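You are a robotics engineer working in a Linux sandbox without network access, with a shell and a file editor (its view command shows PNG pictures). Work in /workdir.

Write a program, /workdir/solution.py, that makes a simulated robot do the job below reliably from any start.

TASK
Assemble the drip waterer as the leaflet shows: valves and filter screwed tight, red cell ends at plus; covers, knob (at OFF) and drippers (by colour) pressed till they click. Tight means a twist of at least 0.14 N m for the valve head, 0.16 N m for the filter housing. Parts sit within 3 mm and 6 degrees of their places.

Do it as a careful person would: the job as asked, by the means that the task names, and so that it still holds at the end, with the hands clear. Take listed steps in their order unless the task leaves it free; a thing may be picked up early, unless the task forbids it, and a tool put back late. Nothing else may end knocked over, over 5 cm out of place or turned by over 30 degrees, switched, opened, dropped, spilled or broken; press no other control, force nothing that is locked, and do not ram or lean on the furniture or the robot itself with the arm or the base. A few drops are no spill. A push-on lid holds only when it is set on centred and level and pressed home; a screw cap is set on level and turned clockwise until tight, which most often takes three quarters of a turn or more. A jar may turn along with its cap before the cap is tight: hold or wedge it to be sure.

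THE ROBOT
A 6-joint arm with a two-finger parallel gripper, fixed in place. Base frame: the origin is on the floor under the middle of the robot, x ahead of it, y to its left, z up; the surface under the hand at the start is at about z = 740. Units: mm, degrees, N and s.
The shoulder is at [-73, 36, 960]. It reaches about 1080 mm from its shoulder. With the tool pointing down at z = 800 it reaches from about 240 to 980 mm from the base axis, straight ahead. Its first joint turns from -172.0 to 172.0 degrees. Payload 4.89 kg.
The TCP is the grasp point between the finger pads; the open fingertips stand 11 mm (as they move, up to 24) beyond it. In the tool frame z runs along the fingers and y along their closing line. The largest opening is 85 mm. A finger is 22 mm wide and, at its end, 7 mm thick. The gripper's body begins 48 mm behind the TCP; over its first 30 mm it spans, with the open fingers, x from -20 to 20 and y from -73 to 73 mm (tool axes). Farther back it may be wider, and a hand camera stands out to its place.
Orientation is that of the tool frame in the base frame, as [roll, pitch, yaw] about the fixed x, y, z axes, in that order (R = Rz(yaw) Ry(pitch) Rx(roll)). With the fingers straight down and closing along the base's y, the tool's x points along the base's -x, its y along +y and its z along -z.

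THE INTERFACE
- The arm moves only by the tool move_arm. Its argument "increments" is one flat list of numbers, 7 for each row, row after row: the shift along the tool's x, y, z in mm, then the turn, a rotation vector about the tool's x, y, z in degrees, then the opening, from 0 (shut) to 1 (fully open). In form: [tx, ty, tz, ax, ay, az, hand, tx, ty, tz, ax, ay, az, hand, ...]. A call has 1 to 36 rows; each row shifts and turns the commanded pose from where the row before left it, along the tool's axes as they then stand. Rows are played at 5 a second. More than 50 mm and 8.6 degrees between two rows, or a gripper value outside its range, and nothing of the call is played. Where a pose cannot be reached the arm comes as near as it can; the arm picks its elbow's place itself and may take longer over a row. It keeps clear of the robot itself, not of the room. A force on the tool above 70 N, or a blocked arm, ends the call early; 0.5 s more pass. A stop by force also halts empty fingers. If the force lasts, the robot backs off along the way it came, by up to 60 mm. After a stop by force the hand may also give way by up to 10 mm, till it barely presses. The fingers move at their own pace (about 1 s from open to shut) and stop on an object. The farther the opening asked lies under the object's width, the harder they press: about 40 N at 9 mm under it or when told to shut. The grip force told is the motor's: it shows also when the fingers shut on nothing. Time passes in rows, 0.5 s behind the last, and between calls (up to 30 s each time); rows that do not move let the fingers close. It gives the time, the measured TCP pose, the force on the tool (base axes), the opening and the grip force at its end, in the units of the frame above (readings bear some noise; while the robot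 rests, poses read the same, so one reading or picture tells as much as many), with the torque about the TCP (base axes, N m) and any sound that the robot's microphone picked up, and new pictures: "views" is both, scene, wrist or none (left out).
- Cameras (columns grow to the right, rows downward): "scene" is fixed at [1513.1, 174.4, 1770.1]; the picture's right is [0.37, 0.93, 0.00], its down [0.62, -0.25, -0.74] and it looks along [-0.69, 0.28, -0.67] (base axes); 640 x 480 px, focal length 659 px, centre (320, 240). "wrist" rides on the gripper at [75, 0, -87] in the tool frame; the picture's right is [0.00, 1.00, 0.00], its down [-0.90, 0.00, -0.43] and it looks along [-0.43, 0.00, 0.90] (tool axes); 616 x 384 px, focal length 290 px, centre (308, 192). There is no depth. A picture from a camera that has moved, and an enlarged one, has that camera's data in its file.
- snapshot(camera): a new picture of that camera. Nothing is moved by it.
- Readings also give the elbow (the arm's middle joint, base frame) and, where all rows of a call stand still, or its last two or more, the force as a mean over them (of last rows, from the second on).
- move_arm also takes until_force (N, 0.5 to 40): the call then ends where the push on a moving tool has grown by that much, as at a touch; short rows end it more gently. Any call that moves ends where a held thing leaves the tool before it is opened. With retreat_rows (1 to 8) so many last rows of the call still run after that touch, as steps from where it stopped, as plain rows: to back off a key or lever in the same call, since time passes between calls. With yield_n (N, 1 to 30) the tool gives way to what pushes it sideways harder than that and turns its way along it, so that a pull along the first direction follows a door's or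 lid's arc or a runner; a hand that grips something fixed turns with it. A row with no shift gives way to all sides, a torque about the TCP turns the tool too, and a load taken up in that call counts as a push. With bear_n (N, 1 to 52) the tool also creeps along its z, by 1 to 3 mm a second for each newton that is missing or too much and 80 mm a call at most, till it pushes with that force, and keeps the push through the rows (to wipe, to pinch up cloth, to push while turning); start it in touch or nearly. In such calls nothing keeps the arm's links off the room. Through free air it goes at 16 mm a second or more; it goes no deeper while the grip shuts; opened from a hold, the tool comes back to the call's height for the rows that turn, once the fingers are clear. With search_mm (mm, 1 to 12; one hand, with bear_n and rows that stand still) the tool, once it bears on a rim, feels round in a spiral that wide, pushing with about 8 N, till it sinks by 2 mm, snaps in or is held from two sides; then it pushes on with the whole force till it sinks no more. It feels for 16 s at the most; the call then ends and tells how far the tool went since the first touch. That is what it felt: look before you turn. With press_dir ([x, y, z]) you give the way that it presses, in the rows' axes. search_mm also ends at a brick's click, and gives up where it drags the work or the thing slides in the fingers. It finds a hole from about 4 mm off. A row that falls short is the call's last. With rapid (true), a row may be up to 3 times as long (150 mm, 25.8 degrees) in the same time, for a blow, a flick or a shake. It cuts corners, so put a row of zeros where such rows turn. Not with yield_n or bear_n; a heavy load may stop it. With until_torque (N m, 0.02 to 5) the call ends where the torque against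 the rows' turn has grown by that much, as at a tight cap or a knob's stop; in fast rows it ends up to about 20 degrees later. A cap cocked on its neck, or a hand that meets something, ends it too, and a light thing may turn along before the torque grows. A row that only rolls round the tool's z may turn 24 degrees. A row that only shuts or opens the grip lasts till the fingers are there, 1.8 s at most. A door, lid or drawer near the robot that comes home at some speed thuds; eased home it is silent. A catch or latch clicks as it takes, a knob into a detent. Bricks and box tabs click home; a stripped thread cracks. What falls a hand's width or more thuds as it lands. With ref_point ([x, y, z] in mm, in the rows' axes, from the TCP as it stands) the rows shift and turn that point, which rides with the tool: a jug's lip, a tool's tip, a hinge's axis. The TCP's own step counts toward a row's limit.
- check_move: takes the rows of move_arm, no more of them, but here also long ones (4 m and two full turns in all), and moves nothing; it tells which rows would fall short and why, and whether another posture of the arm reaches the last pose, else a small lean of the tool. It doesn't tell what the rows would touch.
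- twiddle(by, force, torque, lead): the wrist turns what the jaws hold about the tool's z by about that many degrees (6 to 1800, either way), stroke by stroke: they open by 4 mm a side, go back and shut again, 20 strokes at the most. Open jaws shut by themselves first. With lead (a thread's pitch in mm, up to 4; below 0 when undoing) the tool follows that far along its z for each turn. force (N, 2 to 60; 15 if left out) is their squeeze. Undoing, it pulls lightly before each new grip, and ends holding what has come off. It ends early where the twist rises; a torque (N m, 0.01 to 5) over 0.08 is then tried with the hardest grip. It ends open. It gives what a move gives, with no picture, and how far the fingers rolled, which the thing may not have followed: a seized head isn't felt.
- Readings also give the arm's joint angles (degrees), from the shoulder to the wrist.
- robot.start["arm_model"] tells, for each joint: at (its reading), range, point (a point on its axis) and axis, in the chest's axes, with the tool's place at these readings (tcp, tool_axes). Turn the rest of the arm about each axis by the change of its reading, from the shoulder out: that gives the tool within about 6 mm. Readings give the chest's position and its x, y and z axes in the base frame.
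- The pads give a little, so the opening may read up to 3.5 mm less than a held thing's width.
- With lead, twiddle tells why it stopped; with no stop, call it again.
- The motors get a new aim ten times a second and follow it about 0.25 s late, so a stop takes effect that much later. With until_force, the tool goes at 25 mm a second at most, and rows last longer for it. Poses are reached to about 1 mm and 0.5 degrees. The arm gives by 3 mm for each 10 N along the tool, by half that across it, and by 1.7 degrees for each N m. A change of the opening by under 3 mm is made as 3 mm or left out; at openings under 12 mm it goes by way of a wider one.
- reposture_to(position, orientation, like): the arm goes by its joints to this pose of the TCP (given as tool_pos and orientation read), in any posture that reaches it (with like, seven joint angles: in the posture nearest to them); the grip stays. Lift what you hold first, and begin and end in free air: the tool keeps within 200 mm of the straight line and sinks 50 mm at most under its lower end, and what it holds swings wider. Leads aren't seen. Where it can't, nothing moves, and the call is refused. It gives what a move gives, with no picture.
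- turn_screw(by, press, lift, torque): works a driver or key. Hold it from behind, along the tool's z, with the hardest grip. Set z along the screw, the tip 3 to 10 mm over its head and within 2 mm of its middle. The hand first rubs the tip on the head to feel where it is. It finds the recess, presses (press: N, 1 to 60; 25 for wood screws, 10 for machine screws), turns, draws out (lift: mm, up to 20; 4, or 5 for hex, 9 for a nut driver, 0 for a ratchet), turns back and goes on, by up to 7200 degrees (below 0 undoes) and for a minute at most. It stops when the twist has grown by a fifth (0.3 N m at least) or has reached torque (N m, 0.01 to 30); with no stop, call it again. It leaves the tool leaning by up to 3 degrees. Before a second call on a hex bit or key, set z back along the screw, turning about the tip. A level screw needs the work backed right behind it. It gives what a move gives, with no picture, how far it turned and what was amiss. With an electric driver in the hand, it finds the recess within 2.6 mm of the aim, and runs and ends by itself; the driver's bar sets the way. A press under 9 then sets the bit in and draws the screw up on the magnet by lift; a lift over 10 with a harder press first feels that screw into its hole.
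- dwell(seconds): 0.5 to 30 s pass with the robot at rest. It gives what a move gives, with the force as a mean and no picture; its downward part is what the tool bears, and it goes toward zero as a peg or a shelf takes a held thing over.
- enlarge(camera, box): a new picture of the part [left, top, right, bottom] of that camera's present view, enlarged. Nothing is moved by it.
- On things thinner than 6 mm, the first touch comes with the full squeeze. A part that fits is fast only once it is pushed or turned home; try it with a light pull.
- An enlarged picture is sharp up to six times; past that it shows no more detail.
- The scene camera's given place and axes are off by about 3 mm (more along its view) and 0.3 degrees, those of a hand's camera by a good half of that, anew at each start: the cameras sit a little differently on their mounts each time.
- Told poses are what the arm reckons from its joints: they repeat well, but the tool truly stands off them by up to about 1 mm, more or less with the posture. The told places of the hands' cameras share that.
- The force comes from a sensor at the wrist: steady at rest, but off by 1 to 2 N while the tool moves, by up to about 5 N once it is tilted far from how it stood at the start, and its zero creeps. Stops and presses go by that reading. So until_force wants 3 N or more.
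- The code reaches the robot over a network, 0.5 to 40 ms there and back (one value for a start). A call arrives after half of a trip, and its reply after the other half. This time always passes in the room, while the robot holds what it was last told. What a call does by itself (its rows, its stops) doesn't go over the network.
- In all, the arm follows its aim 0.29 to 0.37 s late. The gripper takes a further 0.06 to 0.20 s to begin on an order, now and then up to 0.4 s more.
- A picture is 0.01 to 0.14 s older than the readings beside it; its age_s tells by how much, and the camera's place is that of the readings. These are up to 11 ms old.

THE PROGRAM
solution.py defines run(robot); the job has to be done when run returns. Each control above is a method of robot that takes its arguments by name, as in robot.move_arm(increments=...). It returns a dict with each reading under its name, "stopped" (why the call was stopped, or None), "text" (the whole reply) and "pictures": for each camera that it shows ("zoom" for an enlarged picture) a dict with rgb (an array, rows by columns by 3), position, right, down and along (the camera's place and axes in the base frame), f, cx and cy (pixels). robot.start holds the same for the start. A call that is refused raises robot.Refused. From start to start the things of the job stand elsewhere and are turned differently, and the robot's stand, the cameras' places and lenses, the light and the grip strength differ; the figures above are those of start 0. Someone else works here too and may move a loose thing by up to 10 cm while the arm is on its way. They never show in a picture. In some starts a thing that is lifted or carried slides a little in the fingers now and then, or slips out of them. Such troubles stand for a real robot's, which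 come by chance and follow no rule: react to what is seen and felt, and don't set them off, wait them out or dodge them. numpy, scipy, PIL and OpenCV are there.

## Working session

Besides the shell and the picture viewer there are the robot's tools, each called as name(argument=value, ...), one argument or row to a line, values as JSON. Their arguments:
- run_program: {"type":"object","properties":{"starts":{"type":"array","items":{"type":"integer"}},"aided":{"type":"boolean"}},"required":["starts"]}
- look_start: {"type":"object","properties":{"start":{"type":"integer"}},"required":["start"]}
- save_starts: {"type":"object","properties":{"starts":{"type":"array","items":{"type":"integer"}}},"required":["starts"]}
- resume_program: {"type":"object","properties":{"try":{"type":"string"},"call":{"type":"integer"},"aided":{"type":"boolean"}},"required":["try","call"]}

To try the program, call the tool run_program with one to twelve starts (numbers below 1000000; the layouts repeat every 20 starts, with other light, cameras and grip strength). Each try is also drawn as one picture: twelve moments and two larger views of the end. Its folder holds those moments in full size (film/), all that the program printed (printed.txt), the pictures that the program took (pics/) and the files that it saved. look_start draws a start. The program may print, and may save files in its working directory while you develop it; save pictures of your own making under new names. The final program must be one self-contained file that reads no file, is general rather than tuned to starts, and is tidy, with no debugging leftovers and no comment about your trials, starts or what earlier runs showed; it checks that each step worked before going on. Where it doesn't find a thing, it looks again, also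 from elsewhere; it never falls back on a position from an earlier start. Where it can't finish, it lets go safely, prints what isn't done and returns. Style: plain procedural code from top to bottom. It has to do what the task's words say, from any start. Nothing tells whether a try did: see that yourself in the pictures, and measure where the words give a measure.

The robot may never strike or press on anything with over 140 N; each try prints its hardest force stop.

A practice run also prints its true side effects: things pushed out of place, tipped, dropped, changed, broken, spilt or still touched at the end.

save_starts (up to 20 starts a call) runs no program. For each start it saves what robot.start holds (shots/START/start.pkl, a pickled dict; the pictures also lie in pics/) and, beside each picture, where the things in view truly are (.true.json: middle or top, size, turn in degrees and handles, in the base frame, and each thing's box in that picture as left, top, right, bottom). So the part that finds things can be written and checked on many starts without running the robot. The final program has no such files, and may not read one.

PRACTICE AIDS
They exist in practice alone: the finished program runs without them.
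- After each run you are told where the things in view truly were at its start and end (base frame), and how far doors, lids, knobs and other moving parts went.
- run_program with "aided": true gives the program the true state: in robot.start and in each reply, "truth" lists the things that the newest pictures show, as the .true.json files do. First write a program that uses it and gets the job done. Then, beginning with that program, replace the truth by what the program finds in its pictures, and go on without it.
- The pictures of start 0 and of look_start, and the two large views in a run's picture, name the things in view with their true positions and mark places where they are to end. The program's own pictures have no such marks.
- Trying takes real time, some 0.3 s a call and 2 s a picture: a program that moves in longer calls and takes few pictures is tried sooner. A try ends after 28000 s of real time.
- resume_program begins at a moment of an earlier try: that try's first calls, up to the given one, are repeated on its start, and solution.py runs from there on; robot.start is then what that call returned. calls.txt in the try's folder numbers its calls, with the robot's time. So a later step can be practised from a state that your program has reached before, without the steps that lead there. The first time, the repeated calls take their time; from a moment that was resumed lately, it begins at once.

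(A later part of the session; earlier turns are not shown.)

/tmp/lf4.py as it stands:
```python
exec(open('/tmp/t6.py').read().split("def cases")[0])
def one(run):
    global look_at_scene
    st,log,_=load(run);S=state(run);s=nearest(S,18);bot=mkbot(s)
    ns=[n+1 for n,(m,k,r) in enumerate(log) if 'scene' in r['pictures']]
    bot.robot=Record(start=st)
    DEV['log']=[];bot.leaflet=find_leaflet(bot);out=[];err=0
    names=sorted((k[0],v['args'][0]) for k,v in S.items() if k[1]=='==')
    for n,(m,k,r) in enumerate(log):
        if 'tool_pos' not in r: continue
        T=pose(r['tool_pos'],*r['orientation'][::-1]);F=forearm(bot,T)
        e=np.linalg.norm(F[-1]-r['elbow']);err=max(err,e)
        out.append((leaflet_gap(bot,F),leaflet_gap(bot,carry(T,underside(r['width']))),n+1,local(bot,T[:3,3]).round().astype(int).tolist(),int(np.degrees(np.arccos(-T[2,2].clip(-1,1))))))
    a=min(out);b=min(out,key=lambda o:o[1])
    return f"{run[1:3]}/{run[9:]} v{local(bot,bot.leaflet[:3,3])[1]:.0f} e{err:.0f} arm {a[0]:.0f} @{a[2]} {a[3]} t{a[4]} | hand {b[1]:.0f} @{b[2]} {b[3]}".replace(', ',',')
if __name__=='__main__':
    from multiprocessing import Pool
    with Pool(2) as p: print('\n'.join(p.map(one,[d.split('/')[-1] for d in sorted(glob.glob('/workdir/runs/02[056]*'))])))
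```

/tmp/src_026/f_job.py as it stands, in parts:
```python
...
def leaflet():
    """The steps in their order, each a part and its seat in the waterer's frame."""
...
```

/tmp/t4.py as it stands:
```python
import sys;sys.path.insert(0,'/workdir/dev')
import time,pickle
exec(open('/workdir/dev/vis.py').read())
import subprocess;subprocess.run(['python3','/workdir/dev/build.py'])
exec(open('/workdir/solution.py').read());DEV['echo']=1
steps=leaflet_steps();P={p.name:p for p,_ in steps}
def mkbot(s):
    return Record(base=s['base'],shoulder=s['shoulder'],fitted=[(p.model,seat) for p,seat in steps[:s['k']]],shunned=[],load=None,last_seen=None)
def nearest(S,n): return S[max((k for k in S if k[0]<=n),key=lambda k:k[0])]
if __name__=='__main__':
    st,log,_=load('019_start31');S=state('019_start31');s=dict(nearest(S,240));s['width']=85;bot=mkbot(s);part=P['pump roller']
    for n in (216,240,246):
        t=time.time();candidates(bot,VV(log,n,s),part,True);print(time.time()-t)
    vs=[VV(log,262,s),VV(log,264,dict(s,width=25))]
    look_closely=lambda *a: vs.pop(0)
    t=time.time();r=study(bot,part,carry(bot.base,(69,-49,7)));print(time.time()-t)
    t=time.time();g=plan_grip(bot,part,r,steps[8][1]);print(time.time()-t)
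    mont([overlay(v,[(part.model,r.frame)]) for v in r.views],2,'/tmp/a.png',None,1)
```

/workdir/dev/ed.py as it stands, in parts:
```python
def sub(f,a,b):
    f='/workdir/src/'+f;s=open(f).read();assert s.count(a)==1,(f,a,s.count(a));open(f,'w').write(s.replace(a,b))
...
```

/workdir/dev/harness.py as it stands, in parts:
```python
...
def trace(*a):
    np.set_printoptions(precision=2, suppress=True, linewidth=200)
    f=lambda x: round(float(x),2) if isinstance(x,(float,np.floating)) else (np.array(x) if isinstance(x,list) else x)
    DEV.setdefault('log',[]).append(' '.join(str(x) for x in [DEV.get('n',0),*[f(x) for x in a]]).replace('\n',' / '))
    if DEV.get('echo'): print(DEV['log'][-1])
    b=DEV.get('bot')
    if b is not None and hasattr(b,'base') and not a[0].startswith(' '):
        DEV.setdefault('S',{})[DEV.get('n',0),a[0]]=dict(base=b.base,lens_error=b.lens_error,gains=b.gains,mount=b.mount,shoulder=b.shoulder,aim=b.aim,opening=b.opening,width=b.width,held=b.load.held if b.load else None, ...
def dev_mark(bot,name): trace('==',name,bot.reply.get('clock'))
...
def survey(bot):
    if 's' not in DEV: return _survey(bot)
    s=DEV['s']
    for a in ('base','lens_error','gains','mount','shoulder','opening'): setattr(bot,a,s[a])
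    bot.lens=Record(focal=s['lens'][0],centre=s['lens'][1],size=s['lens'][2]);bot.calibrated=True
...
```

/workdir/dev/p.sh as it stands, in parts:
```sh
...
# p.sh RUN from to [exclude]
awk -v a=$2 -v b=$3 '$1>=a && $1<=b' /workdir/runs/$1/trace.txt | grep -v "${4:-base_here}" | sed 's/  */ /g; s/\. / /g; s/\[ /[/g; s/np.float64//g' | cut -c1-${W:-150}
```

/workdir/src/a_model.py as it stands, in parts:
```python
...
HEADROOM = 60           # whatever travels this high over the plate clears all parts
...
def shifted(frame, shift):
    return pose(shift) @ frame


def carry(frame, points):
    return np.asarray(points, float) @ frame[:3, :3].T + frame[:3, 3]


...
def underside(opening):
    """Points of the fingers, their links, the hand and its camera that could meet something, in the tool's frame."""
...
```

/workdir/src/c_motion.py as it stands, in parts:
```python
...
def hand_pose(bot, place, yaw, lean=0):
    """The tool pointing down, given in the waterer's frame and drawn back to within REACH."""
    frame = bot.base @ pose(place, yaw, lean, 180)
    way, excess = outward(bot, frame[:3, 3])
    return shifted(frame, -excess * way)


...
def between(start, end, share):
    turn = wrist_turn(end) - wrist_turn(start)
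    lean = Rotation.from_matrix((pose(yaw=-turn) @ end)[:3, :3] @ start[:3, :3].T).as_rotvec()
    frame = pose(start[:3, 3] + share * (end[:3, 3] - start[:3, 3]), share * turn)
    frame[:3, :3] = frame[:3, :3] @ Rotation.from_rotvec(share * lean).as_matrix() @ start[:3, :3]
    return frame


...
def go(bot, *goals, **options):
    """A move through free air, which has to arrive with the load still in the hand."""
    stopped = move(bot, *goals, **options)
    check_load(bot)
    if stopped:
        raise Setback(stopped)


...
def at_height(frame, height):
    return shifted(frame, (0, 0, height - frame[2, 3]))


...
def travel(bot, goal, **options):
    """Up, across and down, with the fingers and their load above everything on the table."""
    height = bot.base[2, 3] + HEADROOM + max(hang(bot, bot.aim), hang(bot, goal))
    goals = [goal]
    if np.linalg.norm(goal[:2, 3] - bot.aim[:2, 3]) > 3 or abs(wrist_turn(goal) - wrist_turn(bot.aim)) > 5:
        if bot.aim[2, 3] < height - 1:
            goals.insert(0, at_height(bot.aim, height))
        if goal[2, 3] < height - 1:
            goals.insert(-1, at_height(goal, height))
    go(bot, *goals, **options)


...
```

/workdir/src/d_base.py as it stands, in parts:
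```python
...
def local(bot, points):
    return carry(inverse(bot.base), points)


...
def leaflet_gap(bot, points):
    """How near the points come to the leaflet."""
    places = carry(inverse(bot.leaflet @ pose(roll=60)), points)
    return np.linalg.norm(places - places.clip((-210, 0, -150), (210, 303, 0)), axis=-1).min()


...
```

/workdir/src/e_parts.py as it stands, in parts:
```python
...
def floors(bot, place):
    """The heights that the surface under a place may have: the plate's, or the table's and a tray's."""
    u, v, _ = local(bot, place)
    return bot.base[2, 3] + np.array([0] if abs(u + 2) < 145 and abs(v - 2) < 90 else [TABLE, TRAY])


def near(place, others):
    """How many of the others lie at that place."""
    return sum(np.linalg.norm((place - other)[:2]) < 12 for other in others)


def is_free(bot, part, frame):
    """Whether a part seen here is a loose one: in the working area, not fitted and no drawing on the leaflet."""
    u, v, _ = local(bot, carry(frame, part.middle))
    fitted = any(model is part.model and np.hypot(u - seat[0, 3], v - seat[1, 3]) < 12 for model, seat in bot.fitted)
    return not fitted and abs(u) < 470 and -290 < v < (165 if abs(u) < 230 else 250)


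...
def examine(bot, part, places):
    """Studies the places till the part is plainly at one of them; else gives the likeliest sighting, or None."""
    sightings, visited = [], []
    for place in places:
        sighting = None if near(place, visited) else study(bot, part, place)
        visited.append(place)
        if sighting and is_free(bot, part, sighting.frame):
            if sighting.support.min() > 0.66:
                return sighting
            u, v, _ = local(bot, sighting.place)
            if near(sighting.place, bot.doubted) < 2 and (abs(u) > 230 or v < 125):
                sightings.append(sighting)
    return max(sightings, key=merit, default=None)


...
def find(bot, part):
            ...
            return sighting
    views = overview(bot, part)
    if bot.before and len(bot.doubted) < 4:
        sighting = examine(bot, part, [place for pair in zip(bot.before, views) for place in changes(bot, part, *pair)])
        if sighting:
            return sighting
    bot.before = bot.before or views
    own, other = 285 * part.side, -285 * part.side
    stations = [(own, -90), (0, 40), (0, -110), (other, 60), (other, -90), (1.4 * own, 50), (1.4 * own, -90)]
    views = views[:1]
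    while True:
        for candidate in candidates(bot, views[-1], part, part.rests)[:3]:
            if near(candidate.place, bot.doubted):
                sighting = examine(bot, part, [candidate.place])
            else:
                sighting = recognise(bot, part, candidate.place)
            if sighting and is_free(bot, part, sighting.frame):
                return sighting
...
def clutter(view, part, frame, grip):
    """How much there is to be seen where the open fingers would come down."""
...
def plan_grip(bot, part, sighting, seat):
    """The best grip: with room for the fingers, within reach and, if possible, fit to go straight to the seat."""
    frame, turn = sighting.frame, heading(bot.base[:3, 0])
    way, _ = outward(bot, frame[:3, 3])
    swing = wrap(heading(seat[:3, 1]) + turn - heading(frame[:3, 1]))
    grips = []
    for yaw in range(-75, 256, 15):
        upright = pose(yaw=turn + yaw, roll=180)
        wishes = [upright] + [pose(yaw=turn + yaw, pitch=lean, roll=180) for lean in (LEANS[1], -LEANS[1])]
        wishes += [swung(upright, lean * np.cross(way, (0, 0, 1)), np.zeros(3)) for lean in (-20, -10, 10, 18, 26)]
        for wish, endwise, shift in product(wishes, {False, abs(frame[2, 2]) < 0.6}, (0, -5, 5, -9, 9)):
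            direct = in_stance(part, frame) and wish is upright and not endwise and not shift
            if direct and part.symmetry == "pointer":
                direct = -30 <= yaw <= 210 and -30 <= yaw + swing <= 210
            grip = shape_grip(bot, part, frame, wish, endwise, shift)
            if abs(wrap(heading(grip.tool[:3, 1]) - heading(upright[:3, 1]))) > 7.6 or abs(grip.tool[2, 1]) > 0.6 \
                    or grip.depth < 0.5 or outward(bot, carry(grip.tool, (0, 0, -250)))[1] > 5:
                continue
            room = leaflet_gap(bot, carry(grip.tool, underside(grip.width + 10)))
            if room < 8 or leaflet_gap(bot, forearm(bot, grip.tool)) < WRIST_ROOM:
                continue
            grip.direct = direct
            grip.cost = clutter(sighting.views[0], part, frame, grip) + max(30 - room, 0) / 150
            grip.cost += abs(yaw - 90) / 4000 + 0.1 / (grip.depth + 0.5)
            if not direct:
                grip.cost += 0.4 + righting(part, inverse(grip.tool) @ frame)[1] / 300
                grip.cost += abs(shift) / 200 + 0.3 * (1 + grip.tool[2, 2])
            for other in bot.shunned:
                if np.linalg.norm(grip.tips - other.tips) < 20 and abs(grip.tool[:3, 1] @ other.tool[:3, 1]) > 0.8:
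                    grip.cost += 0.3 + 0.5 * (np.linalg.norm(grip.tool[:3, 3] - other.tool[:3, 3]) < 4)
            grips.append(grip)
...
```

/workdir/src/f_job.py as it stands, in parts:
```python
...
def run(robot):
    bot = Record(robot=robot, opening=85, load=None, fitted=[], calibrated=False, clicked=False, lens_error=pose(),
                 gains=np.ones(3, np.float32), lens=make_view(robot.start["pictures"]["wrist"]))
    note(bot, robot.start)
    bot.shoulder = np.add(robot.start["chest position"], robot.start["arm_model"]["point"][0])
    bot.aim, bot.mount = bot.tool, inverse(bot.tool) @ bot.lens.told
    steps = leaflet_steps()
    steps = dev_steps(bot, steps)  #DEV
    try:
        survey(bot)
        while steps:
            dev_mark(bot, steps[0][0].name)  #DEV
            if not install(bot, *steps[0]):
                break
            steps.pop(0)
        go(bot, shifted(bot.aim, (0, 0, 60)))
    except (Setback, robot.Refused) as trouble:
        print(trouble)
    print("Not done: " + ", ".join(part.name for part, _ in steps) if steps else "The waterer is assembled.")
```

View /tmp/a.png

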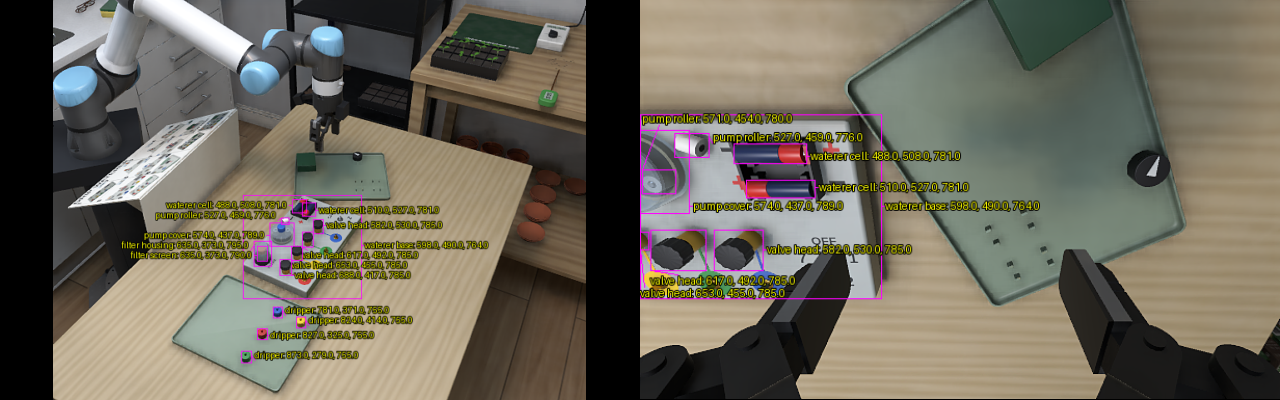

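```bash
cd /workdir && cat > /tmp/e13.py <<'E'
import sys;sys.path.insert(0,'/workdir/dev')
from ed import *
sub('e_parts.py','''    u, v, _ = local(bot, carry(frame, part.middle))
    fitted =''','''    place = carry(frame, part.middle)
    u, v, _ = local(bot, place)
    fitted =''')
sub('e_parts.py','''abs(u) < 470 and -290 < v < (165 if abs(u) < 230 else 250)''','''abs(u) < 470 and -290 < v < 260 and leaflet_gap(bot, place) > 14''')
sub('e_parts.py','''            u, v, _ = local(bot, sighting.place)
            if near(sighting.place, bot.doubted) < 2 and (abs(u) > 230 or v < 125):
''','''            if near(sighting.place, bot.doubted) < 2:
''')
sub('e_parts.py','''    u, v, _ = local(bot, place)
    travel(bot, hand_pose(bot, (u + aside, min(v - 45, 60 if abs(u) < 340 else 150), HEADROOM + 26), 90), rest=2)
''','''    u, v, _ = local(bot, place)
    spots = [hand_pose(bot, (u + aside, v - back, HEADROOM + 26), 90) for back in range(45, 300, 10)]
    travel(bot, next(spot for spot in spots if leaflet_gap(bot, carry(spot, underside(85))) > 25), rest=2)
''')
sub('e_parts.py','''    stations = [(own, -90), (0, 40), (0, -110), (other, 60), (other, -90), (1.4 * own, 50), (1.4 * own, -90)]
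''','''    stations = [(own, -90), (0, 40), (1.2 * own, 170), (1.4 * own, 50), (1.4 * own, -90), (0, -110),
                (other, 60), (other, -90)]
''')
sub('e_parts.py','''grip.cost = clutter(sighting.views[0], part, frame, grip) + max''','''grip.cost = wariness * clutter(sighting.views[0], part, frame, grip) + max''')
sub('e_parts.py','''    grips = []
''','''    wariness, grips = 1 + 1.5 * near(sighting.place, [other.tips for other in bot.shunned]), []
''')
sub('c_motion.py','''        if goal[2, 3] < height - 1:
            goals.insert(-1, at_height(goal, height))
    go(bot, *goals, **options)
''','''        if bot.leaflet is not None:
            way = [at_height(between(bot.aim, goal, k / 12), height) for k in range(1, 12)]
            if min(leaflet_gap(bot, carry(frame, underside(bot.opening))) for frame in way) < 15:
                goals[-1:-1] = [shifted(at_height(end, height), -80 * bot.leaflet[:3, 1]) for end in (bot.aim, goal)]
        if goal[2, 3] < height - 1:
            goals.insert(-1, at_height(goal, height))
    go(bot, *goals, **options)
''')
sub('c_motion.py','''    """Up, across and down, with the fingers and their load above everything on the table."""''','''    """Up, across and down, with the fingers and their load above all parts and round the leaflet."""''')
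sub('f_job.py','''                 gains=np.ones(3, np.float32), lens''','''                 leaflet=None, gains=np.ones(3, np.float32), lens''')
E
python3 /tmp/e13.py; sed -i "s/for a in ('base','lens_error','gains','mount','shoulder','opening'): setattr(bot,a,s\[a\])/for a in ('base','lens_error','gains','mount','shoulder','opening','leaflet'): setattr(bot,a,s[a])/; s/dict(base=b.base,/dict(base=b.base,leaflet=b.leaflet,/" dev/harness.py; sed -i "s/shunned=\[\],load=None/shunned=[],leaflet=s.get('leaflet'),load=None/" /tmp/t4.py; python3 dev/build.py; grep -n "def travel" -A18 src/c_motion.py
```

```text
134:def travel(bot, goal, **options):
135-    """Up, across and down, with the fingers and their load above all parts and round the leaflet."""
136-    height = bot.base[2, 3] + HEADROOM + max(hang(bot, bot.aim), hang(bot, goal))
137-    goals = [goal]
138-    if np.linalg.norm(goal[:2, 3] - bot.aim[:2, 3]) > 3 or abs(wrist_turn(goal) - wrist_turn(bot.aim)) > 5:
139-        if bot.aim[2, 3] < height - 1:
140-            goals.insert(0, at_height(bot.aim, height))
141-        if bot.leaflet is not None:
142-            way = [at_height(between(bot.aim, goal, k / 12), height) for k in range(1, 12)]
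143-            if min(leaflet_gap(bot, carry(frame, underside(bot.opening))) for frame in way) < 15:
144-                goals[-1:-1] = [shifted(at_height(end, height), -80 * bot.leaflet[:3, 1]) for end in (bot.aim, goal)]
145-        if goal[2, 3] < height - 1:
146-            goals.insert(-1, at_height(goal, height))
147-    go(bot, *goals, **options)
148-
149-
150-def line_up(bot, goal, point):
151-    """Goes to the goal and steps sideways till that point of the tool is as near its place as the arm can set it."""
152-    go(bot, goal, stride=10)
```

run_program(
  starts=[67,70,75,76,81,86,88,89],
  aided=true,
)

```text
start 67: the program ran to its end; ended at 1200 s after 537 calls; force stops 0; side effects: none; picture: runs/027_start67/film.png
truly, at the start (base frame, mm): waterer base middle [599.0, 490.0, 764.0], turned 133.0 degrees; filter screen middle [781.0, 187.0, 764.0], turned 135.0 degrees; pump roller middle [443.0, 648.0, 751.0], turned 135.0 degrees; pump roller middle [408.0, 684.0, 751.0], turned 135.0 degrees; pump roller middle [373.0, 719.0, 751.0], turned 135.0 degrees; waterer cell middle [515.0, 817.0, 747.0], turned 45.0 degrees; waterer cell middle [467.0, 707.0, 751.0], turned 135.0 degrees; valve head middle [735.0, 325.0, 758.0], turned 135.0 degrees; dripper middle [827.0, 325.0, 755.0], turned 135.0 degrees; valve head middle [781.0, 279.0, 758.0], turned 135.0 degrees; dripper middle [824.0, 414.0, 755.0], turned 135.0 degrees; valve head middle [827.0, 233.0, 758.0], turned 135.0 degrees; dripper middle [873.0, 279.0, 755.0], turned 135.0 degrees; valve head middle [689.0, 279.0, 758.0], turned 135.0 degrees; dripper middle [781.0, 371.0, 755.0], turned 135.0 degrees; filter housing middle [735.0, 233.0, 768.0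], turned 135.0 degrees
truly, at the end (base frame, mm): waterer base middle [599.0, 490.0, 764.0], turned 133.0 degrees; filter screen middle [635.0, 374.0, 790.0], turned 103.0 degrees; pump roller middle [591.0, 433.0, 780.0], turned -156.0 degrees; pump roller middle [571.0, 455.0, 780.0], turned -159.0 degrees; valve head middle [618.0, 493.0, 785.0], turned -161.0 degrees; dripper middle [727.0, 452.0, 783.0], turned 135.0 degrees; valve head middle [582.0, 531.0, 785.0], turned 144.0 degrees; dripper middle [691.0, 490.0, 783.0], turned 165.0 degrees; valve head middle [653.0, 455.0, 785.0], turned 68.0 degrees; dripper middle [656.0, 529.0, 783.0], turned -165.0 degrees; valve head middle [689.0, 417.0, 785.0], turned 9.0 degrees; dripper middle [621.0, 567.0, 783.0], turned -165.0 degrees; filter housing middle [635.0, 374.0, 795.0], turned 145.0 degrees; pump cover middle [575.0, 438.0, 789.0], turned 165.0 degrees; cell cover middle [500.0, 519.0, 782.0], turned 133.0 degrees; timer knob middle [560.0, 599.0, 778.0], turned 134.0 degrees
The waterer is assembled.

start 70: the program ran to its end; ended at 1252 s after 552 calls; force stops 0; side effects: none; picture: runs/027_start70/film.png
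truly, at the start (base frame, mm): waterer base middle [540.0, 364.0, 764.0], turned 136.0 degrees; filter screen middle [711.0, 46.0, 764.0], turned 135.0 degrees; pump roller middle [372.0, 507.0, 751.0], turned 135.0 degrees; pump roller middle [337.0, 542.0, 751.0], turned 135.0 degrees; pump roller middle [302.0, 578.0, 751.0], turned 135.0 degrees; waterer cell middle [448.0, 692.0, 747.0], turned -49.0 degrees; waterer cell middle [396.0, 566.0, 751.0], turned 135.0 degrees; valve head middle [665.0, 184.0, 758.0], turned 135.0 degrees; dripper middle [757.0, 184.0, 755.0], turned 135.0 degrees; valve head middle [711.0, 138.0, 758.0], turned 135.0 degrees; dripper middle [753.0, 273.0, 755.0], turned 135.0 degrees; valve head middle [757.0, 92.0, 758.0], turned 135.0 degrees; dripper middle [803.0, 138.0, 755.0], turned 135.0 degrees; valve head middle [619.0, 138.0, 758.0], turned 135.0 degrees; dripper middle [711.0, 230.0, 755.0], turned 135.0 degrees; filter housing middle [665.0, 92.0, 768.0], turned 135.0 degrees
truly, at the end (base frame, mm): waterer base middle [539.0, 364.0, 764.0], turned 136.0 degrees; filter screen middle [581.0, 249.0, 790.0], turned -180.0 degrees; pump roller middle [535.0, 306.0, 780.0], turned -162.0 degrees; pump roller middle [513.0, 327.0, 780.0], turned -164.0 degrees; valve head middle [558.0, 368.0, 785.0], turned 171.0 degrees; dripper middle [669.0, 332.0, 783.0], turned 135.0 degrees; valve head middle [521.0, 404.0, 785.0], turned 142.0 degrees; dripper middle [631.0, 369.0, 783.0], turned 138.0 degrees; valve head middle [595.0, 331.0, 785.0], turned -159.0 degrees; dripper middle [594.0, 405.0, 783.0], turned -165.0 degrees; valve head middle [632.0, 295.0, 785.0], turned 11.0 degrees; dripper middle [557.0, 441.0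, 783.0], turned -165.0 degrees; filter housing middle [580.0, 249.0, 795.0], turned 172.0 degrees; pump cover middle [518.0, 311.0, 789.0], turned -60.0 degrees; cell cover middle [439.0, 388.0, 782.0], turned 136.0 degrees; timer knob middle [495.0, 471.0, 778.0], turned 136.0 degrees
yellow dripper: it is no longer where it was seen
The waterer is assembled.

start 75: the program ran to its end; ended at 1183 s after 510 calls; force stops 0; side effects: none; picture: runs/027_start75/film.png
truly, at the start (base frame, mm): waterer base middle [520.0, 348.0, 764.0], turned 131.0 degrees; filter screen middle [711.0, 51.0, 764.0], turned 136.0 degrees; pump roller middle [372.0, 507.0, 751.0], turned 135.0 degrees; pump roller middle [337.0, 542.0, 751.0], turned 135.0 degrees; pump roller middle [302.0, 578.0, 751.0], turned 135.0 degrees; waterer cell middle [457.0, 669.0, 747.0], turned 133.0 degrees; waterer cell middle [396.0, 566.0, 751.0], turned 135.0 degrees; valve head middle [664.0, 189.0, 758.0], turned 136.0 degrees; dripper middle [756.0, 190.0, 755.0], turned 136.0 degrees; valve head middle [710.0, 143.0, 758.0], turned 136.0 degrees; dripper middle [751.0, 278.0, 755.0], turned 136.0 degrees; valve head middle [757.0, 98.0, 758.0], turned 136.0 degrees; dripper middle [802.0, 145.0, 755.0], turned 136.0 degrees; valve head middle [618.0, 142.0, 758.0], turned 136.0 degrees; dripper middle [709.0, 235.0, 755.0], turned 136.0 degrees; filter housing middle [665.0, 97.0, 768.0], turned 136.0 degrees
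truly, at the end (base frame, mm): waterer base middle [519.0, 348.0, 764.0], turned 131.0 degrees; filter screen middle [551.0, 230.0, 790.0], turned 165.0 degrees; pump roller middle [490.0, 313.0, 780.0], turned -159.0 degrees; pump roller middle [510.0, 290.0, 780.0], turned -162.0 degrees; valve head middle [538.0, 350.0, 785.0], turned -164.0 degrees; dripper middle [646.0, 306.0, 783.0], turned 136.0 degrees; valve head middle [504.0, 389.0, 785.0], turned 143.0 degrees; dripper middle [611.0, 345.0, 783.0], turned -179.0 degrees; valve head middle [607.0, 272.0, 785.0], turned -161.0 degrees; dripper middle [577.0, 384.0, 783.0], turned -163.0 degrees; valve head middle [572.0, 311.0, 785.0], turned -66.0 degrees; dripper middle [543.0, 423.0, 783.0], turned -165.0 degrees; filter housing middle [551.0, 230.0, 795.0], turned 155.0 degrees; pump cover middle [493.0, 296.0, 789.0], turned 150.0 degrees; cell cover middle [421.0, 379.0, 782.0], turned 131.0 degrees; timer knob middle [484.0, 458.0, 778.0], turned 131.0 degrees
The waterer is assembled.

start 76: the program ran to its end; ended at 1226 s after 558 calls; force stops 0; side effects: none; picture: runs/027_start76/film.png
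truly, at the start (base frame, mm): waterer base middle [526.0, 416.0, 764.0], turned 140.0 degrees; filter screen middle [711.0, 117.0, 764.0], turned 135.0 degrees; pump roller middle [373.0, 578.0, 751.0], turned 135.0 degrees; pump roller middle [337.0, 613.0, 751.0], turned 135.0 degrees; pump roller middle [302.0, 648.0, 751.0], turned 135.0 degrees; waterer cell middle [431.0, 672.0, 751.0], turned 135.0 degrees; waterer cell middle [396.0, 636.0, 751.0], turned 135.0 degrees; valve head middle [665.0, 255.0, 758.0], turned 135.0 degrees; dripper middle [757.0, 255.0, 755.0], turned 135.0 degrees; valve head middle [711.0, 209.0, 758.0], turned 135.0 degrees; dripper middle [753.0, 343.0, 755.0], turned 135.0 degrees; valve head middle [757.0, 163.0, 758.0], turned 135.0 degrees; dripper middle [803.0, 209.0, 755.0], turned 135.0 degrees; valve head middle [619.0, 209.0, 758.0], turned 135.0 degrees; dripper middle [711.0, 301.0, 755.0], turned 135.0 degrees; filter housing middle [665.0, 163.0, 768.0], turned 135.0 degrees
truly, at the end (base frame, mm): waterer base middle [525.0, 415.0, 764.0], turned 140.0 degrees; filter screen middle [576.0, 304.0, 790.0], turned 90.0 degrees; pump roller middle [497.0, 347.0, 780.0], turned -152.0 degrees; pump roller middle [502.0, 377.0, 780.0], turned -165.0 degrees; pump roller middle [525.0, 357.0, 780.0], turned -147.0 degrees; valve head middle [504.0, 454.0, 785.0], turned -160.0 degrees; dripper middle [657.0, 394.0, 783.0], turned 135.0 degrees; valve head middle [624.0, 354.0, 785.0], turned 136.0 degrees; dripper middle [617.0, 427.0, 783.0], turned 180.0 degrees; valve head middle [544.0, 421.0, 785.0], turned -141.0 degrees; dripper middle [577.0, 461.0, 783.0], turned 75.0 degrees; valve head middle [584.0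, 387.0, 785.0], turned 4.0 degrees; dripper middle [537.0, 494.0, 783.0], turned -164.0 degrees; filter housing middle [576.0, 304.0, 795.0], turned 171.0 degrees; pump cover middle [508.0, 361.0, 789.0], turned 180.0 degrees; cell cover middle [424.0, 431.0, 782.0], turned 140.0 degrees
pump roller: it is no longer where it was seen
The waterer is assembled.

start 81: the program ran to its end; ended at 1222 s after 549 calls; force stops 0; side effects: none; picture: runs/027_start81/film.png
truly, at the start (base frame, mm): waterer base middle [552.0, 457.0, 764.0], turned 134.0 degrees; filter screen middle [746.0, 152.0, 764.0], turned 135.0 degrees; pump roller middle [408.0, 613.0, 751.0], turned 135.0 degrees; pump roller middle [372.0, 649.0, 751.0], turned 135.0 degrees; pump roller middle [337.0, 684.0, 751.0], turned 135.0 degrees; waterer cell middle [466.0, 707.0, 751.0], turned 135.0 degrees; waterer cell middle [431.0, 672.0, 751.0], turned 135.0 degrees; valve head middle [700.0, 290.0, 758.0], turned 135.0 degrees; dripper middle [792.0, 290.0, 755.0], turned 135.0 degrees; valve head middle [746.0, 244.0, 758.0], turned 135.0 degrees; dripper middle [788.0, 379.0, 755.0], turned 135.0 degrees; valve head middle [792.0, 198.0, 758.0], turned 135.0 degrees; dripper middle [838.0, 244.0, 755.0], turned 135.0 degrees; valve head middle [654.0, 244.0, 758.0], turned 135.0 degrees; dripper middle [746.0, 336.0, 755.0], turned 135.0 degrees; filter housing middle [700.0, 198.0, 768.0], turned 135.0 degrees
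truly, at the end (base frame, mm): waterer base middle [551.0, 456.0, 764.0], turned 134.0 degrees; filter screen middle [589.0, 340.0, 790.0], turned 180.0 degrees; pump roller middle [525.0, 420.0, 780.0], turned -151.0 degrees; pump roller middle [545.0, 398.0, 780.0], turned -158.0 degrees; valve head middle [570.0, 459.0, 785.0], turned -159.0 degrees; dripper middle [680.0, 420.0, 783.0], turned 136.0 degrees; valve head middle [534.0, 497.0, 785.0], turned 143.0 degrees; dripper middle [644.0, 458.0, 783.0], turned -180.0 degrees; valve head middle [607.0, 422.0, 785.0], turned 81.0 degrees; dripper middle [608.0, 495.0, 783.0], turned 75.0 degrees; valve head middle [643.0, 384.0, 785.0], turned 112.0 degrees; dripper middle [572.0, 533.0, 783.0], turned -165.0 degrees; filter housing middle [589.0, 340.0, 795.0], turned 145.0 degrees; pump cover middle [528.0, 403.0, 789.0], turned 165.0 degrees; cell cover middle [452.0, 482.0, 782.0], turned 134.0 degrees; timer knob middle [511.0, 564.0, 778.0], turned 135.0 degrees
The waterer is assembled.

start 86: the program ran to its end; ended at 1176 s after 552 calls; force stops 0; side effects: none; picture: runs/027_start86/film.png
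truly, at the start (base frame, mm): waterer base middle [591.0, 355.0, 764.0], turned 142.0 degrees; filter screen middle [781.0, 46.0, 764.0], turned 135.0 degrees; pump roller middle [443.0, 507.0, 751.0], turned 135.0 degrees; pump roller middle [408.0, 543.0, 751.0], turned 135.0 degrees; pump roller middle [372.0, 578.0, 751.0], turned 135.0 degrees; waterer cell middle [502.0, 601.0, 751.0], turned 135.0 degrees; waterer cell middle [466.0, 566.0, 751.0], turned 135.0 degrees; valve head middle [735.0, 184.0, 758.0], turned 135.0 degrees; dripper middle [827.0, 184.0, 755.0], turned 135.0 degrees; valve head middle [781.0, 138.0, 758.0], turned 135.0 degrees; dripper middle [824.0, 273.0, 755.0], turned 135.0 degrees; valve head middle [827.0, 92.0, 758.0], turned 135.0 degrees; dripper middle [873.0, 138.0, 755.0], turned 135.0 degrees; valve head middle [689.0, 138.0, 758.0], turned 135.0 degrees; dripper middle [781.0, 230.0, 755.0], turned 135.0 degrees; filter housing middle [735.0, 92.0, 768.0], turned 135.0 degrees
truly, at the end (base frame, mm): waterer base middle [590.0, 355.0, 764.0], turned 141.0 degrees; filter screen middle [643.0, 245.0, 790.0], turned 180.0 degrees; pump roller middle [592.0, 297.0, 780.0], turned -151.0 degrees; pump roller middle [568.0, 315.0, 780.0], turned -164.0 degrees; valve head middle [609.0, 361.0, 785.0], turned -162.0 degrees; dripper middle [722.0, 337.0, 783.0], turned 134.0 degrees; valve head middle [690.0, 296.0, 785.0], turned 141.0 degrees; dripper middle [682.0, 369.0, 783.0], turned 106.0 degrees; valve head middle [568.0, 393.0, 785.0], turned -144.0 degrees; dripper middle [641.0, 402.0, 783.0], turned -164.0 degrees; valve head middle [649.0, 328.0, 785.0], turned -72.0 degrees; dripper middle [600.0,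 434.0, 783.0], turned -164.0 degrees; filter housing middle [643.0, 245.0, 795.0], turned 176.0 degrees; pump cover middle [574.0, 300.0, 789.0], turned 180.0 degrees; cell cover middle [488.0, 369.0, 782.0], turned 141.0 degrees; timer knob middle [536.0, 457.0, 778.0], turned 142.0 degrees
filter housing: it is no longer where it was seen
The waterer is assembled.

start 88: the program ran to its end; ended at 1168 s after 551 calls; force stops 0; side effects: none; picture: runs/027_start88/film.png
truly, at the start (base frame, mm): waterer base middle [460.0, 413.0, 764.0], turned 139.0 degrees; filter screen middle [640.0, 117.0, 764.0], turned 135.0 degrees; pump roller middle [302.0, 578.0, 751.0], turned 135.0 degrees; pump roller middle [267.0, 613.0, 751.0], turned 135.0 degrees; pump roller middle [231.0, 648.0, 751.0], turned 135.0 degrees; waterer cell middle [361.0, 672.0, 751.0], turned 135.0 degrees; waterer cell middle [325.0, 636.0, 751.0], turned 135.0 degrees; valve head middle [594.0, 255.0, 758.0], turned 135.0 degrees; dripper middle [686.0, 255.0, 755.0], turned 135.0 degrees; valve head middle [640.0, 209.0, 758.0], turned 135.0 degrees; dripper middle [682.0, 343.0, 755.0], turned 135.0 degrees; valve head middle [686.0, 163.0, 758.0], turned 135.0 degrees; dripper middle [732.0, 209.0, 755.0], turned 135.0 degrees; valve head middle [548.0, 209.0, 758.0], turned 135.0 degrees; dripper middle [640.0, 301.0, 755.0], turned 135.0 degrees; filter housing middle [594.0, 163.0, 768.0], turned 135.0 degrees
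truly, at the end (base frame, mm): waterer base middle [459.0, 412.0, 764.0], turned 138.0 degrees; filter screen middle [507.0, 300.0, 790.0], turned 90.0 degrees; pump roller middle [458.0, 354.0, 780.0], turned -155.0 degrees; pump roller middle [435.0, 375.0, 780.0], turned -162.0 degrees; valve head middle [439.0, 451.0, 785.0], turned -157.0 degrees; dripper middle [591.0, 387.0, 783.0], turned 135.0 degrees; valve head middle [517.0, 382.0, 785.0], turned 144.0 degrees; dripper middle [552.0, 421.0, 783.0], turned 180.0 degrees; valve head middle [478.0, 417.0, 785.0], turned -141.0 degrees; dripper middle [513.0, 456.0, 783.0], turned 75.0 degrees; valve head middle [556.0, 348.0, 785.0], turned -180.0 degrees; dripper middle [474.0, 490.0, 783.0], turned -164.0 degrees; filter housing middle [507.0, 300.0, 795.0], turned 99.0 degrees; pump cover middle [441.0, 358.0, 789.0], turned 168.0 degrees; cell cover middle [358.0, 431.0, 782.0], turned 138.0 degrees; timer knob middle [411.0, 517.0, 778.0], turned 138.0 degrees
filter housing: it is no longer where it was seen
The waterer is assembled.

start 89: the program ran to its end; ended at 1237 s after 556 calls; force stops 0; side effects: none; picture: runs/027_start89/film.png
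truly, at the start (base frame, mm): waterer base middle [552.0, 404.0, 764.0], turned 136.0 degrees; filter screen middle [753.0, 85.0, 764.0], turned 135.0 degrees; pump roller middle [408.0, 543.0, 751.0], turned 135.0 degrees; pump roller middle [372.0, 578.0, 751.0], turned 135.0 degrees; pump roller middle [337.0, 613.0, 751.0], turned 135.0 degrees; waterer cell middle [466.0, 637.0, 751.0], turned 135.0 degrees; waterer cell middle [431.0, 601.0, 751.0], turned 135.0 degrees; valve head middle [706.0, 222.0, 758.0], turned 135.0 degrees; dripper middle [798.0, 223.0, 755.0], turned 135.0 degrees; valve head middle [753.0, 177.0, 758.0], turned 135.0 degrees; dripper middle [794.0, 311.0, 755.0], turned 135.0 degrees; valve head middle [799.0, 131.0, 758.0], turned 135.0 degrees; dripper middle [845.0, 177.0, 755.0], turned 135.0 degrees; valve head middle [661.0, 176.0, 758.0], turned 135.0 degrees; dripper middle [752.0, 269.0, 755.0], turned 135.0 degrees; filter housing middle [707.0, 130.0, 768.0], turned 135.0 degrees
truly, at the end (base frame, mm): waterer base middle [551.0, 404.0, 764.0], turned 136.0 degrees; filter screen middle [593.0, 289.0, 790.0], turned 91.0 degrees; pump roller middle [546.0, 346.0, 780.0], turned -156.0 degrees; pump roller middle [525.0, 367.0, 780.0], turned -164.0 degrees; valve head middle [533.0, 444.0, 785.0], turned -157.0 degrees; dripper middle [681.0, 372.0, 783.0], turned 114.0 degrees; valve head middle [570.0, 408.0, 785.0], turned 143.0 degrees; dripper middle [644.0, 408.0, 783.0], turned -180.0 degrees; valve head middle [607.0, 371.0, 785.0], turned -156.0 degrees; dripper middle [607.0, 445.0, 783.0], turned -165.0 degrees; valve head middle [644.0, 335.0, 785.0], turned -70.0 degrees; dripper middle [569.0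, 481.0, 783.0], turned -164.0 degrees; filter housing middle [593.0, 289.0, 795.0], turned 78.0 degrees; pump cover middle [530.0, 351.0, 789.0], turned 165.0 degrees; cell cover middle [451.0, 428.0, 782.0], turned 135.0 degrees; timer knob middle [508.0, 511.0, 778.0], turned 135.0 degrees
filter housing: it is no longer where it was seen
The waterer is assembled.
```

```bash
cd /workdir; for s in 86 88 89; do python3 dev/story.py 027_start$s housing 40 75 'base_here|candid|in hand|seated|top press|change' | cut -c1-700; done; python3 dev/story.py 027_start70 dripper 430 490 'base_here|candid|in hand|seated|top press|change|grip|plan|touch|felt|press' | cut -c1-700; grep -h "leaflet\|aside\|>>" runs/027*/trace.txt | cut -c1-90 | sed 's/np.float64//g'; sed -i 's/runs\/02\[056\]\*/runs\/027*/; s/DEV\[.log.\]=\[\];bot.leaflet=find_leaflet(bot)/bot.leaflet=nearest(S,30)["leaflet"]/' /tmp/lf4.py; python3 /tmp/lf4.py
```

```text
## 027_start86 housing
41 touch 2.81 [-0.58 0.46 2.81] False | 42 press 12 0.21 False | 43 press 22 0.21 False | 59 == filter housing 89.8 | 69 recognise [-22.13 61.15 -0.07] [0.53] 0.82 | 69 plan 688 True 120 0 (False, 0) 8 0.26 | 71 closer [-22.47 60.44 -2.29] [0.52 0.21] | 71 TROUBLE it is no longer where it was seen
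## 027_start88 housing
51 == filter housing 81.7 | 56   TRUE [-330, 101, -3] tilt 0 yaw 1 | 57 recognise [-268.14 82.46 -30.2] [0.01] 0.36 | 59 recognise [-69.35 74.7 -0.01] [0.28] 0.8 | 61 recognise [-26.09 60.94 -0.02] [0.65] 0.81 | 61 plan 677 True 60 0 (False, 0) 8 0.23 | 63 closer [-25.37 60.49 -1.6] [0.65 0.26] | 63 TROUBLE it is no longer where it was seen | 72 study [-331 101 -2 0 0 0.87 0.77 0.91] | 72 plan 792 True 135 0 (False, 0) 8 0.14 | 74 closer [-330.82 100.8 -27.25] [0.88 0.77 0.8]
## 027_start89 housing
40 press 22 -0.58 False | 52 == filter housing 88.4 | 58 recognise [-304.74 88.96 -30.11] [0.88] 0.99 | 58 plan 654 True 75 0 (False, 0) 8 0.1 | 59   TRUE [-372, 78, -2] tilt 0 yaw -3 | 60 closer [-304.73 89 -29.81] [0.84 0] | 60 TROUBLE it is no longer where it was seen | 69 study [-372 78 -2 0 0 0.7 0.67 0.94] | 69 plan 806 True 150 0 (False, 0) 8 0.14 | 71 closer [-372.51 78.13 -27.37] [0.74 0.66 0.71] | 74 grip 38.0 [-0.28 0.21 -0.13] 1273.1 | 75   TRUE [-372, 78, 10] tilt 0 yaw -3
## 027_start70 dripper
430 study [-279 -9 -16 0 0 0.96 0.94 0.85] | 432 closer [-279.22 -9.07 -26.59] [0.93 0.93 0.96] | 436   TRUE [-279, -10, -2] tilt 0 yaw 2 | 437   TRUE [-64, -67, 35] tilt 0 yaw 2 | 440   TRUE [-64, -67, 29] tilt 0 yaw 2 | 441   TRUE [-64, -67, 15] tilt 0 yaw 2 | 442   TRUE [-65, -68, 15] tilt 0 yaw 2 | 455 == green dripper 1101.3 | 461 recognise [-347.65 -21.8 -30.21] [0.96] 0.96 | 463 closer [-348.15 -21.23 -26.97] [0.93 0.97] | 466   TRUE [-348, -23, -14] tilt 0 yaw 0 | 467   TRUE [-348, -23, -2] tilt 0 yaw 0 | 468   TRUE [-12, -66, 36] tilt 0 yaw 59 | 471   TRUE [-12, -66, 29] tilt 0 yaw 59 | 476   TRUE [-13, -67, 15] tilt 0 yaw 59 | 484 == blue dripper 1144.8 | 490 recognise [-218.54 -22
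16 leaflet [  5.95 127.98 -28.2 ] 134.88 0.93
317 aside ((17.382068713222182), (0.0))
16 leaflet [ 28.32 131.59 -28.2 ] 128.8 0.22
18 leaflet [ 21.31 130.19 -28.2 ] 129.21 0.3
20 leaflet [ 21.31 130.19 -28.2 ] 129.21 0.3
16 leaflet [-13.12 136.83 -28.2 ] 134.89 0.73
110 aside ((-9.599999999999996), 0)
16 leaflet [ 21.03 132.4  -28.2 ] 134.66 0.86
16 leaflet [ -9.84 125.34 -28.2 ] 135.15 0.99
91 aside ((1.4646017421307207e-32), 0)
16 leaflet [-14.16 152.32 -28.2 ] 134.42 0.52
18 leaflet [-14.16 152.32 -28.2 ] 134.42 0.52
20 leaflet [-14.18 152.26 -28.2 ] 134.43 0.56
140 aside ((-10.100015066494603), 0)
16 leaflet [ 19.27 130.42 -28.2 ] 134.9 0.51
18 leaflet [ 18.99 130.67 -28.2 ] 134.8 0.53
20 leaflet [ 18.99 130.67 -28.2 ] 134.8 0.53
16 leaflet [-15.67 136.13 -28.2 ] 134.75 0.53
18 leaflet [-15.67 136.13 -28.2 ] 134.75 0.53
20 leaflet [-12.81 136.01 -28.2 ] 134.8 0.56
99 aside ((-9.6), 0)
27/67 v128 e5 arm 73 @85 [-218,79,14] t0 | hand 23 @188 [-24,72,31]
27/70 v130 e7 arm 71 @91 [-217,109,14] t0 | hand 18 @260 [236,94,25]
27/75 v137 e7 arm 80 @202 [-23,73,32] t0 | hand 29 @202 [-23,73,32]
27/76 v132 e6 arm 69 @113 [-206,102,14] t0 | hand 27 @202 [-24,74,33]
27/81 v125 e6 arm 69 @89 [-229,71,14] t0 | hand 21 @208 [-24,72,31]
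27/86 v152 e7 arm 74 @92 [-277,118,19] t0 | hand 35 @92 [-277,118,19]
27/88 v131 e7 arm 70 @100 [-204,97,14] t0 | hand 28 @206 [-24,73,33]
27/89 v136 e6 arm 84 @217 [-25,72,31] t0 | hand 31 @97 [-246,82,12]
```

```bash
cd /workdir && ls && wc -l src/*.py && cp -r src /tmp/src_027 && ls tries 2>/dev/null | tail -5
```

```text
__pycache__
dev
pics
runs
shots
solution.py
src
start0
  177 src/a_model.py
  238 src/b_vision.py
  190 src/c_motion.py
  133 src/d_base.py
  419 src/e_parts.py
  233 src/f_job.py
 1390 total
```

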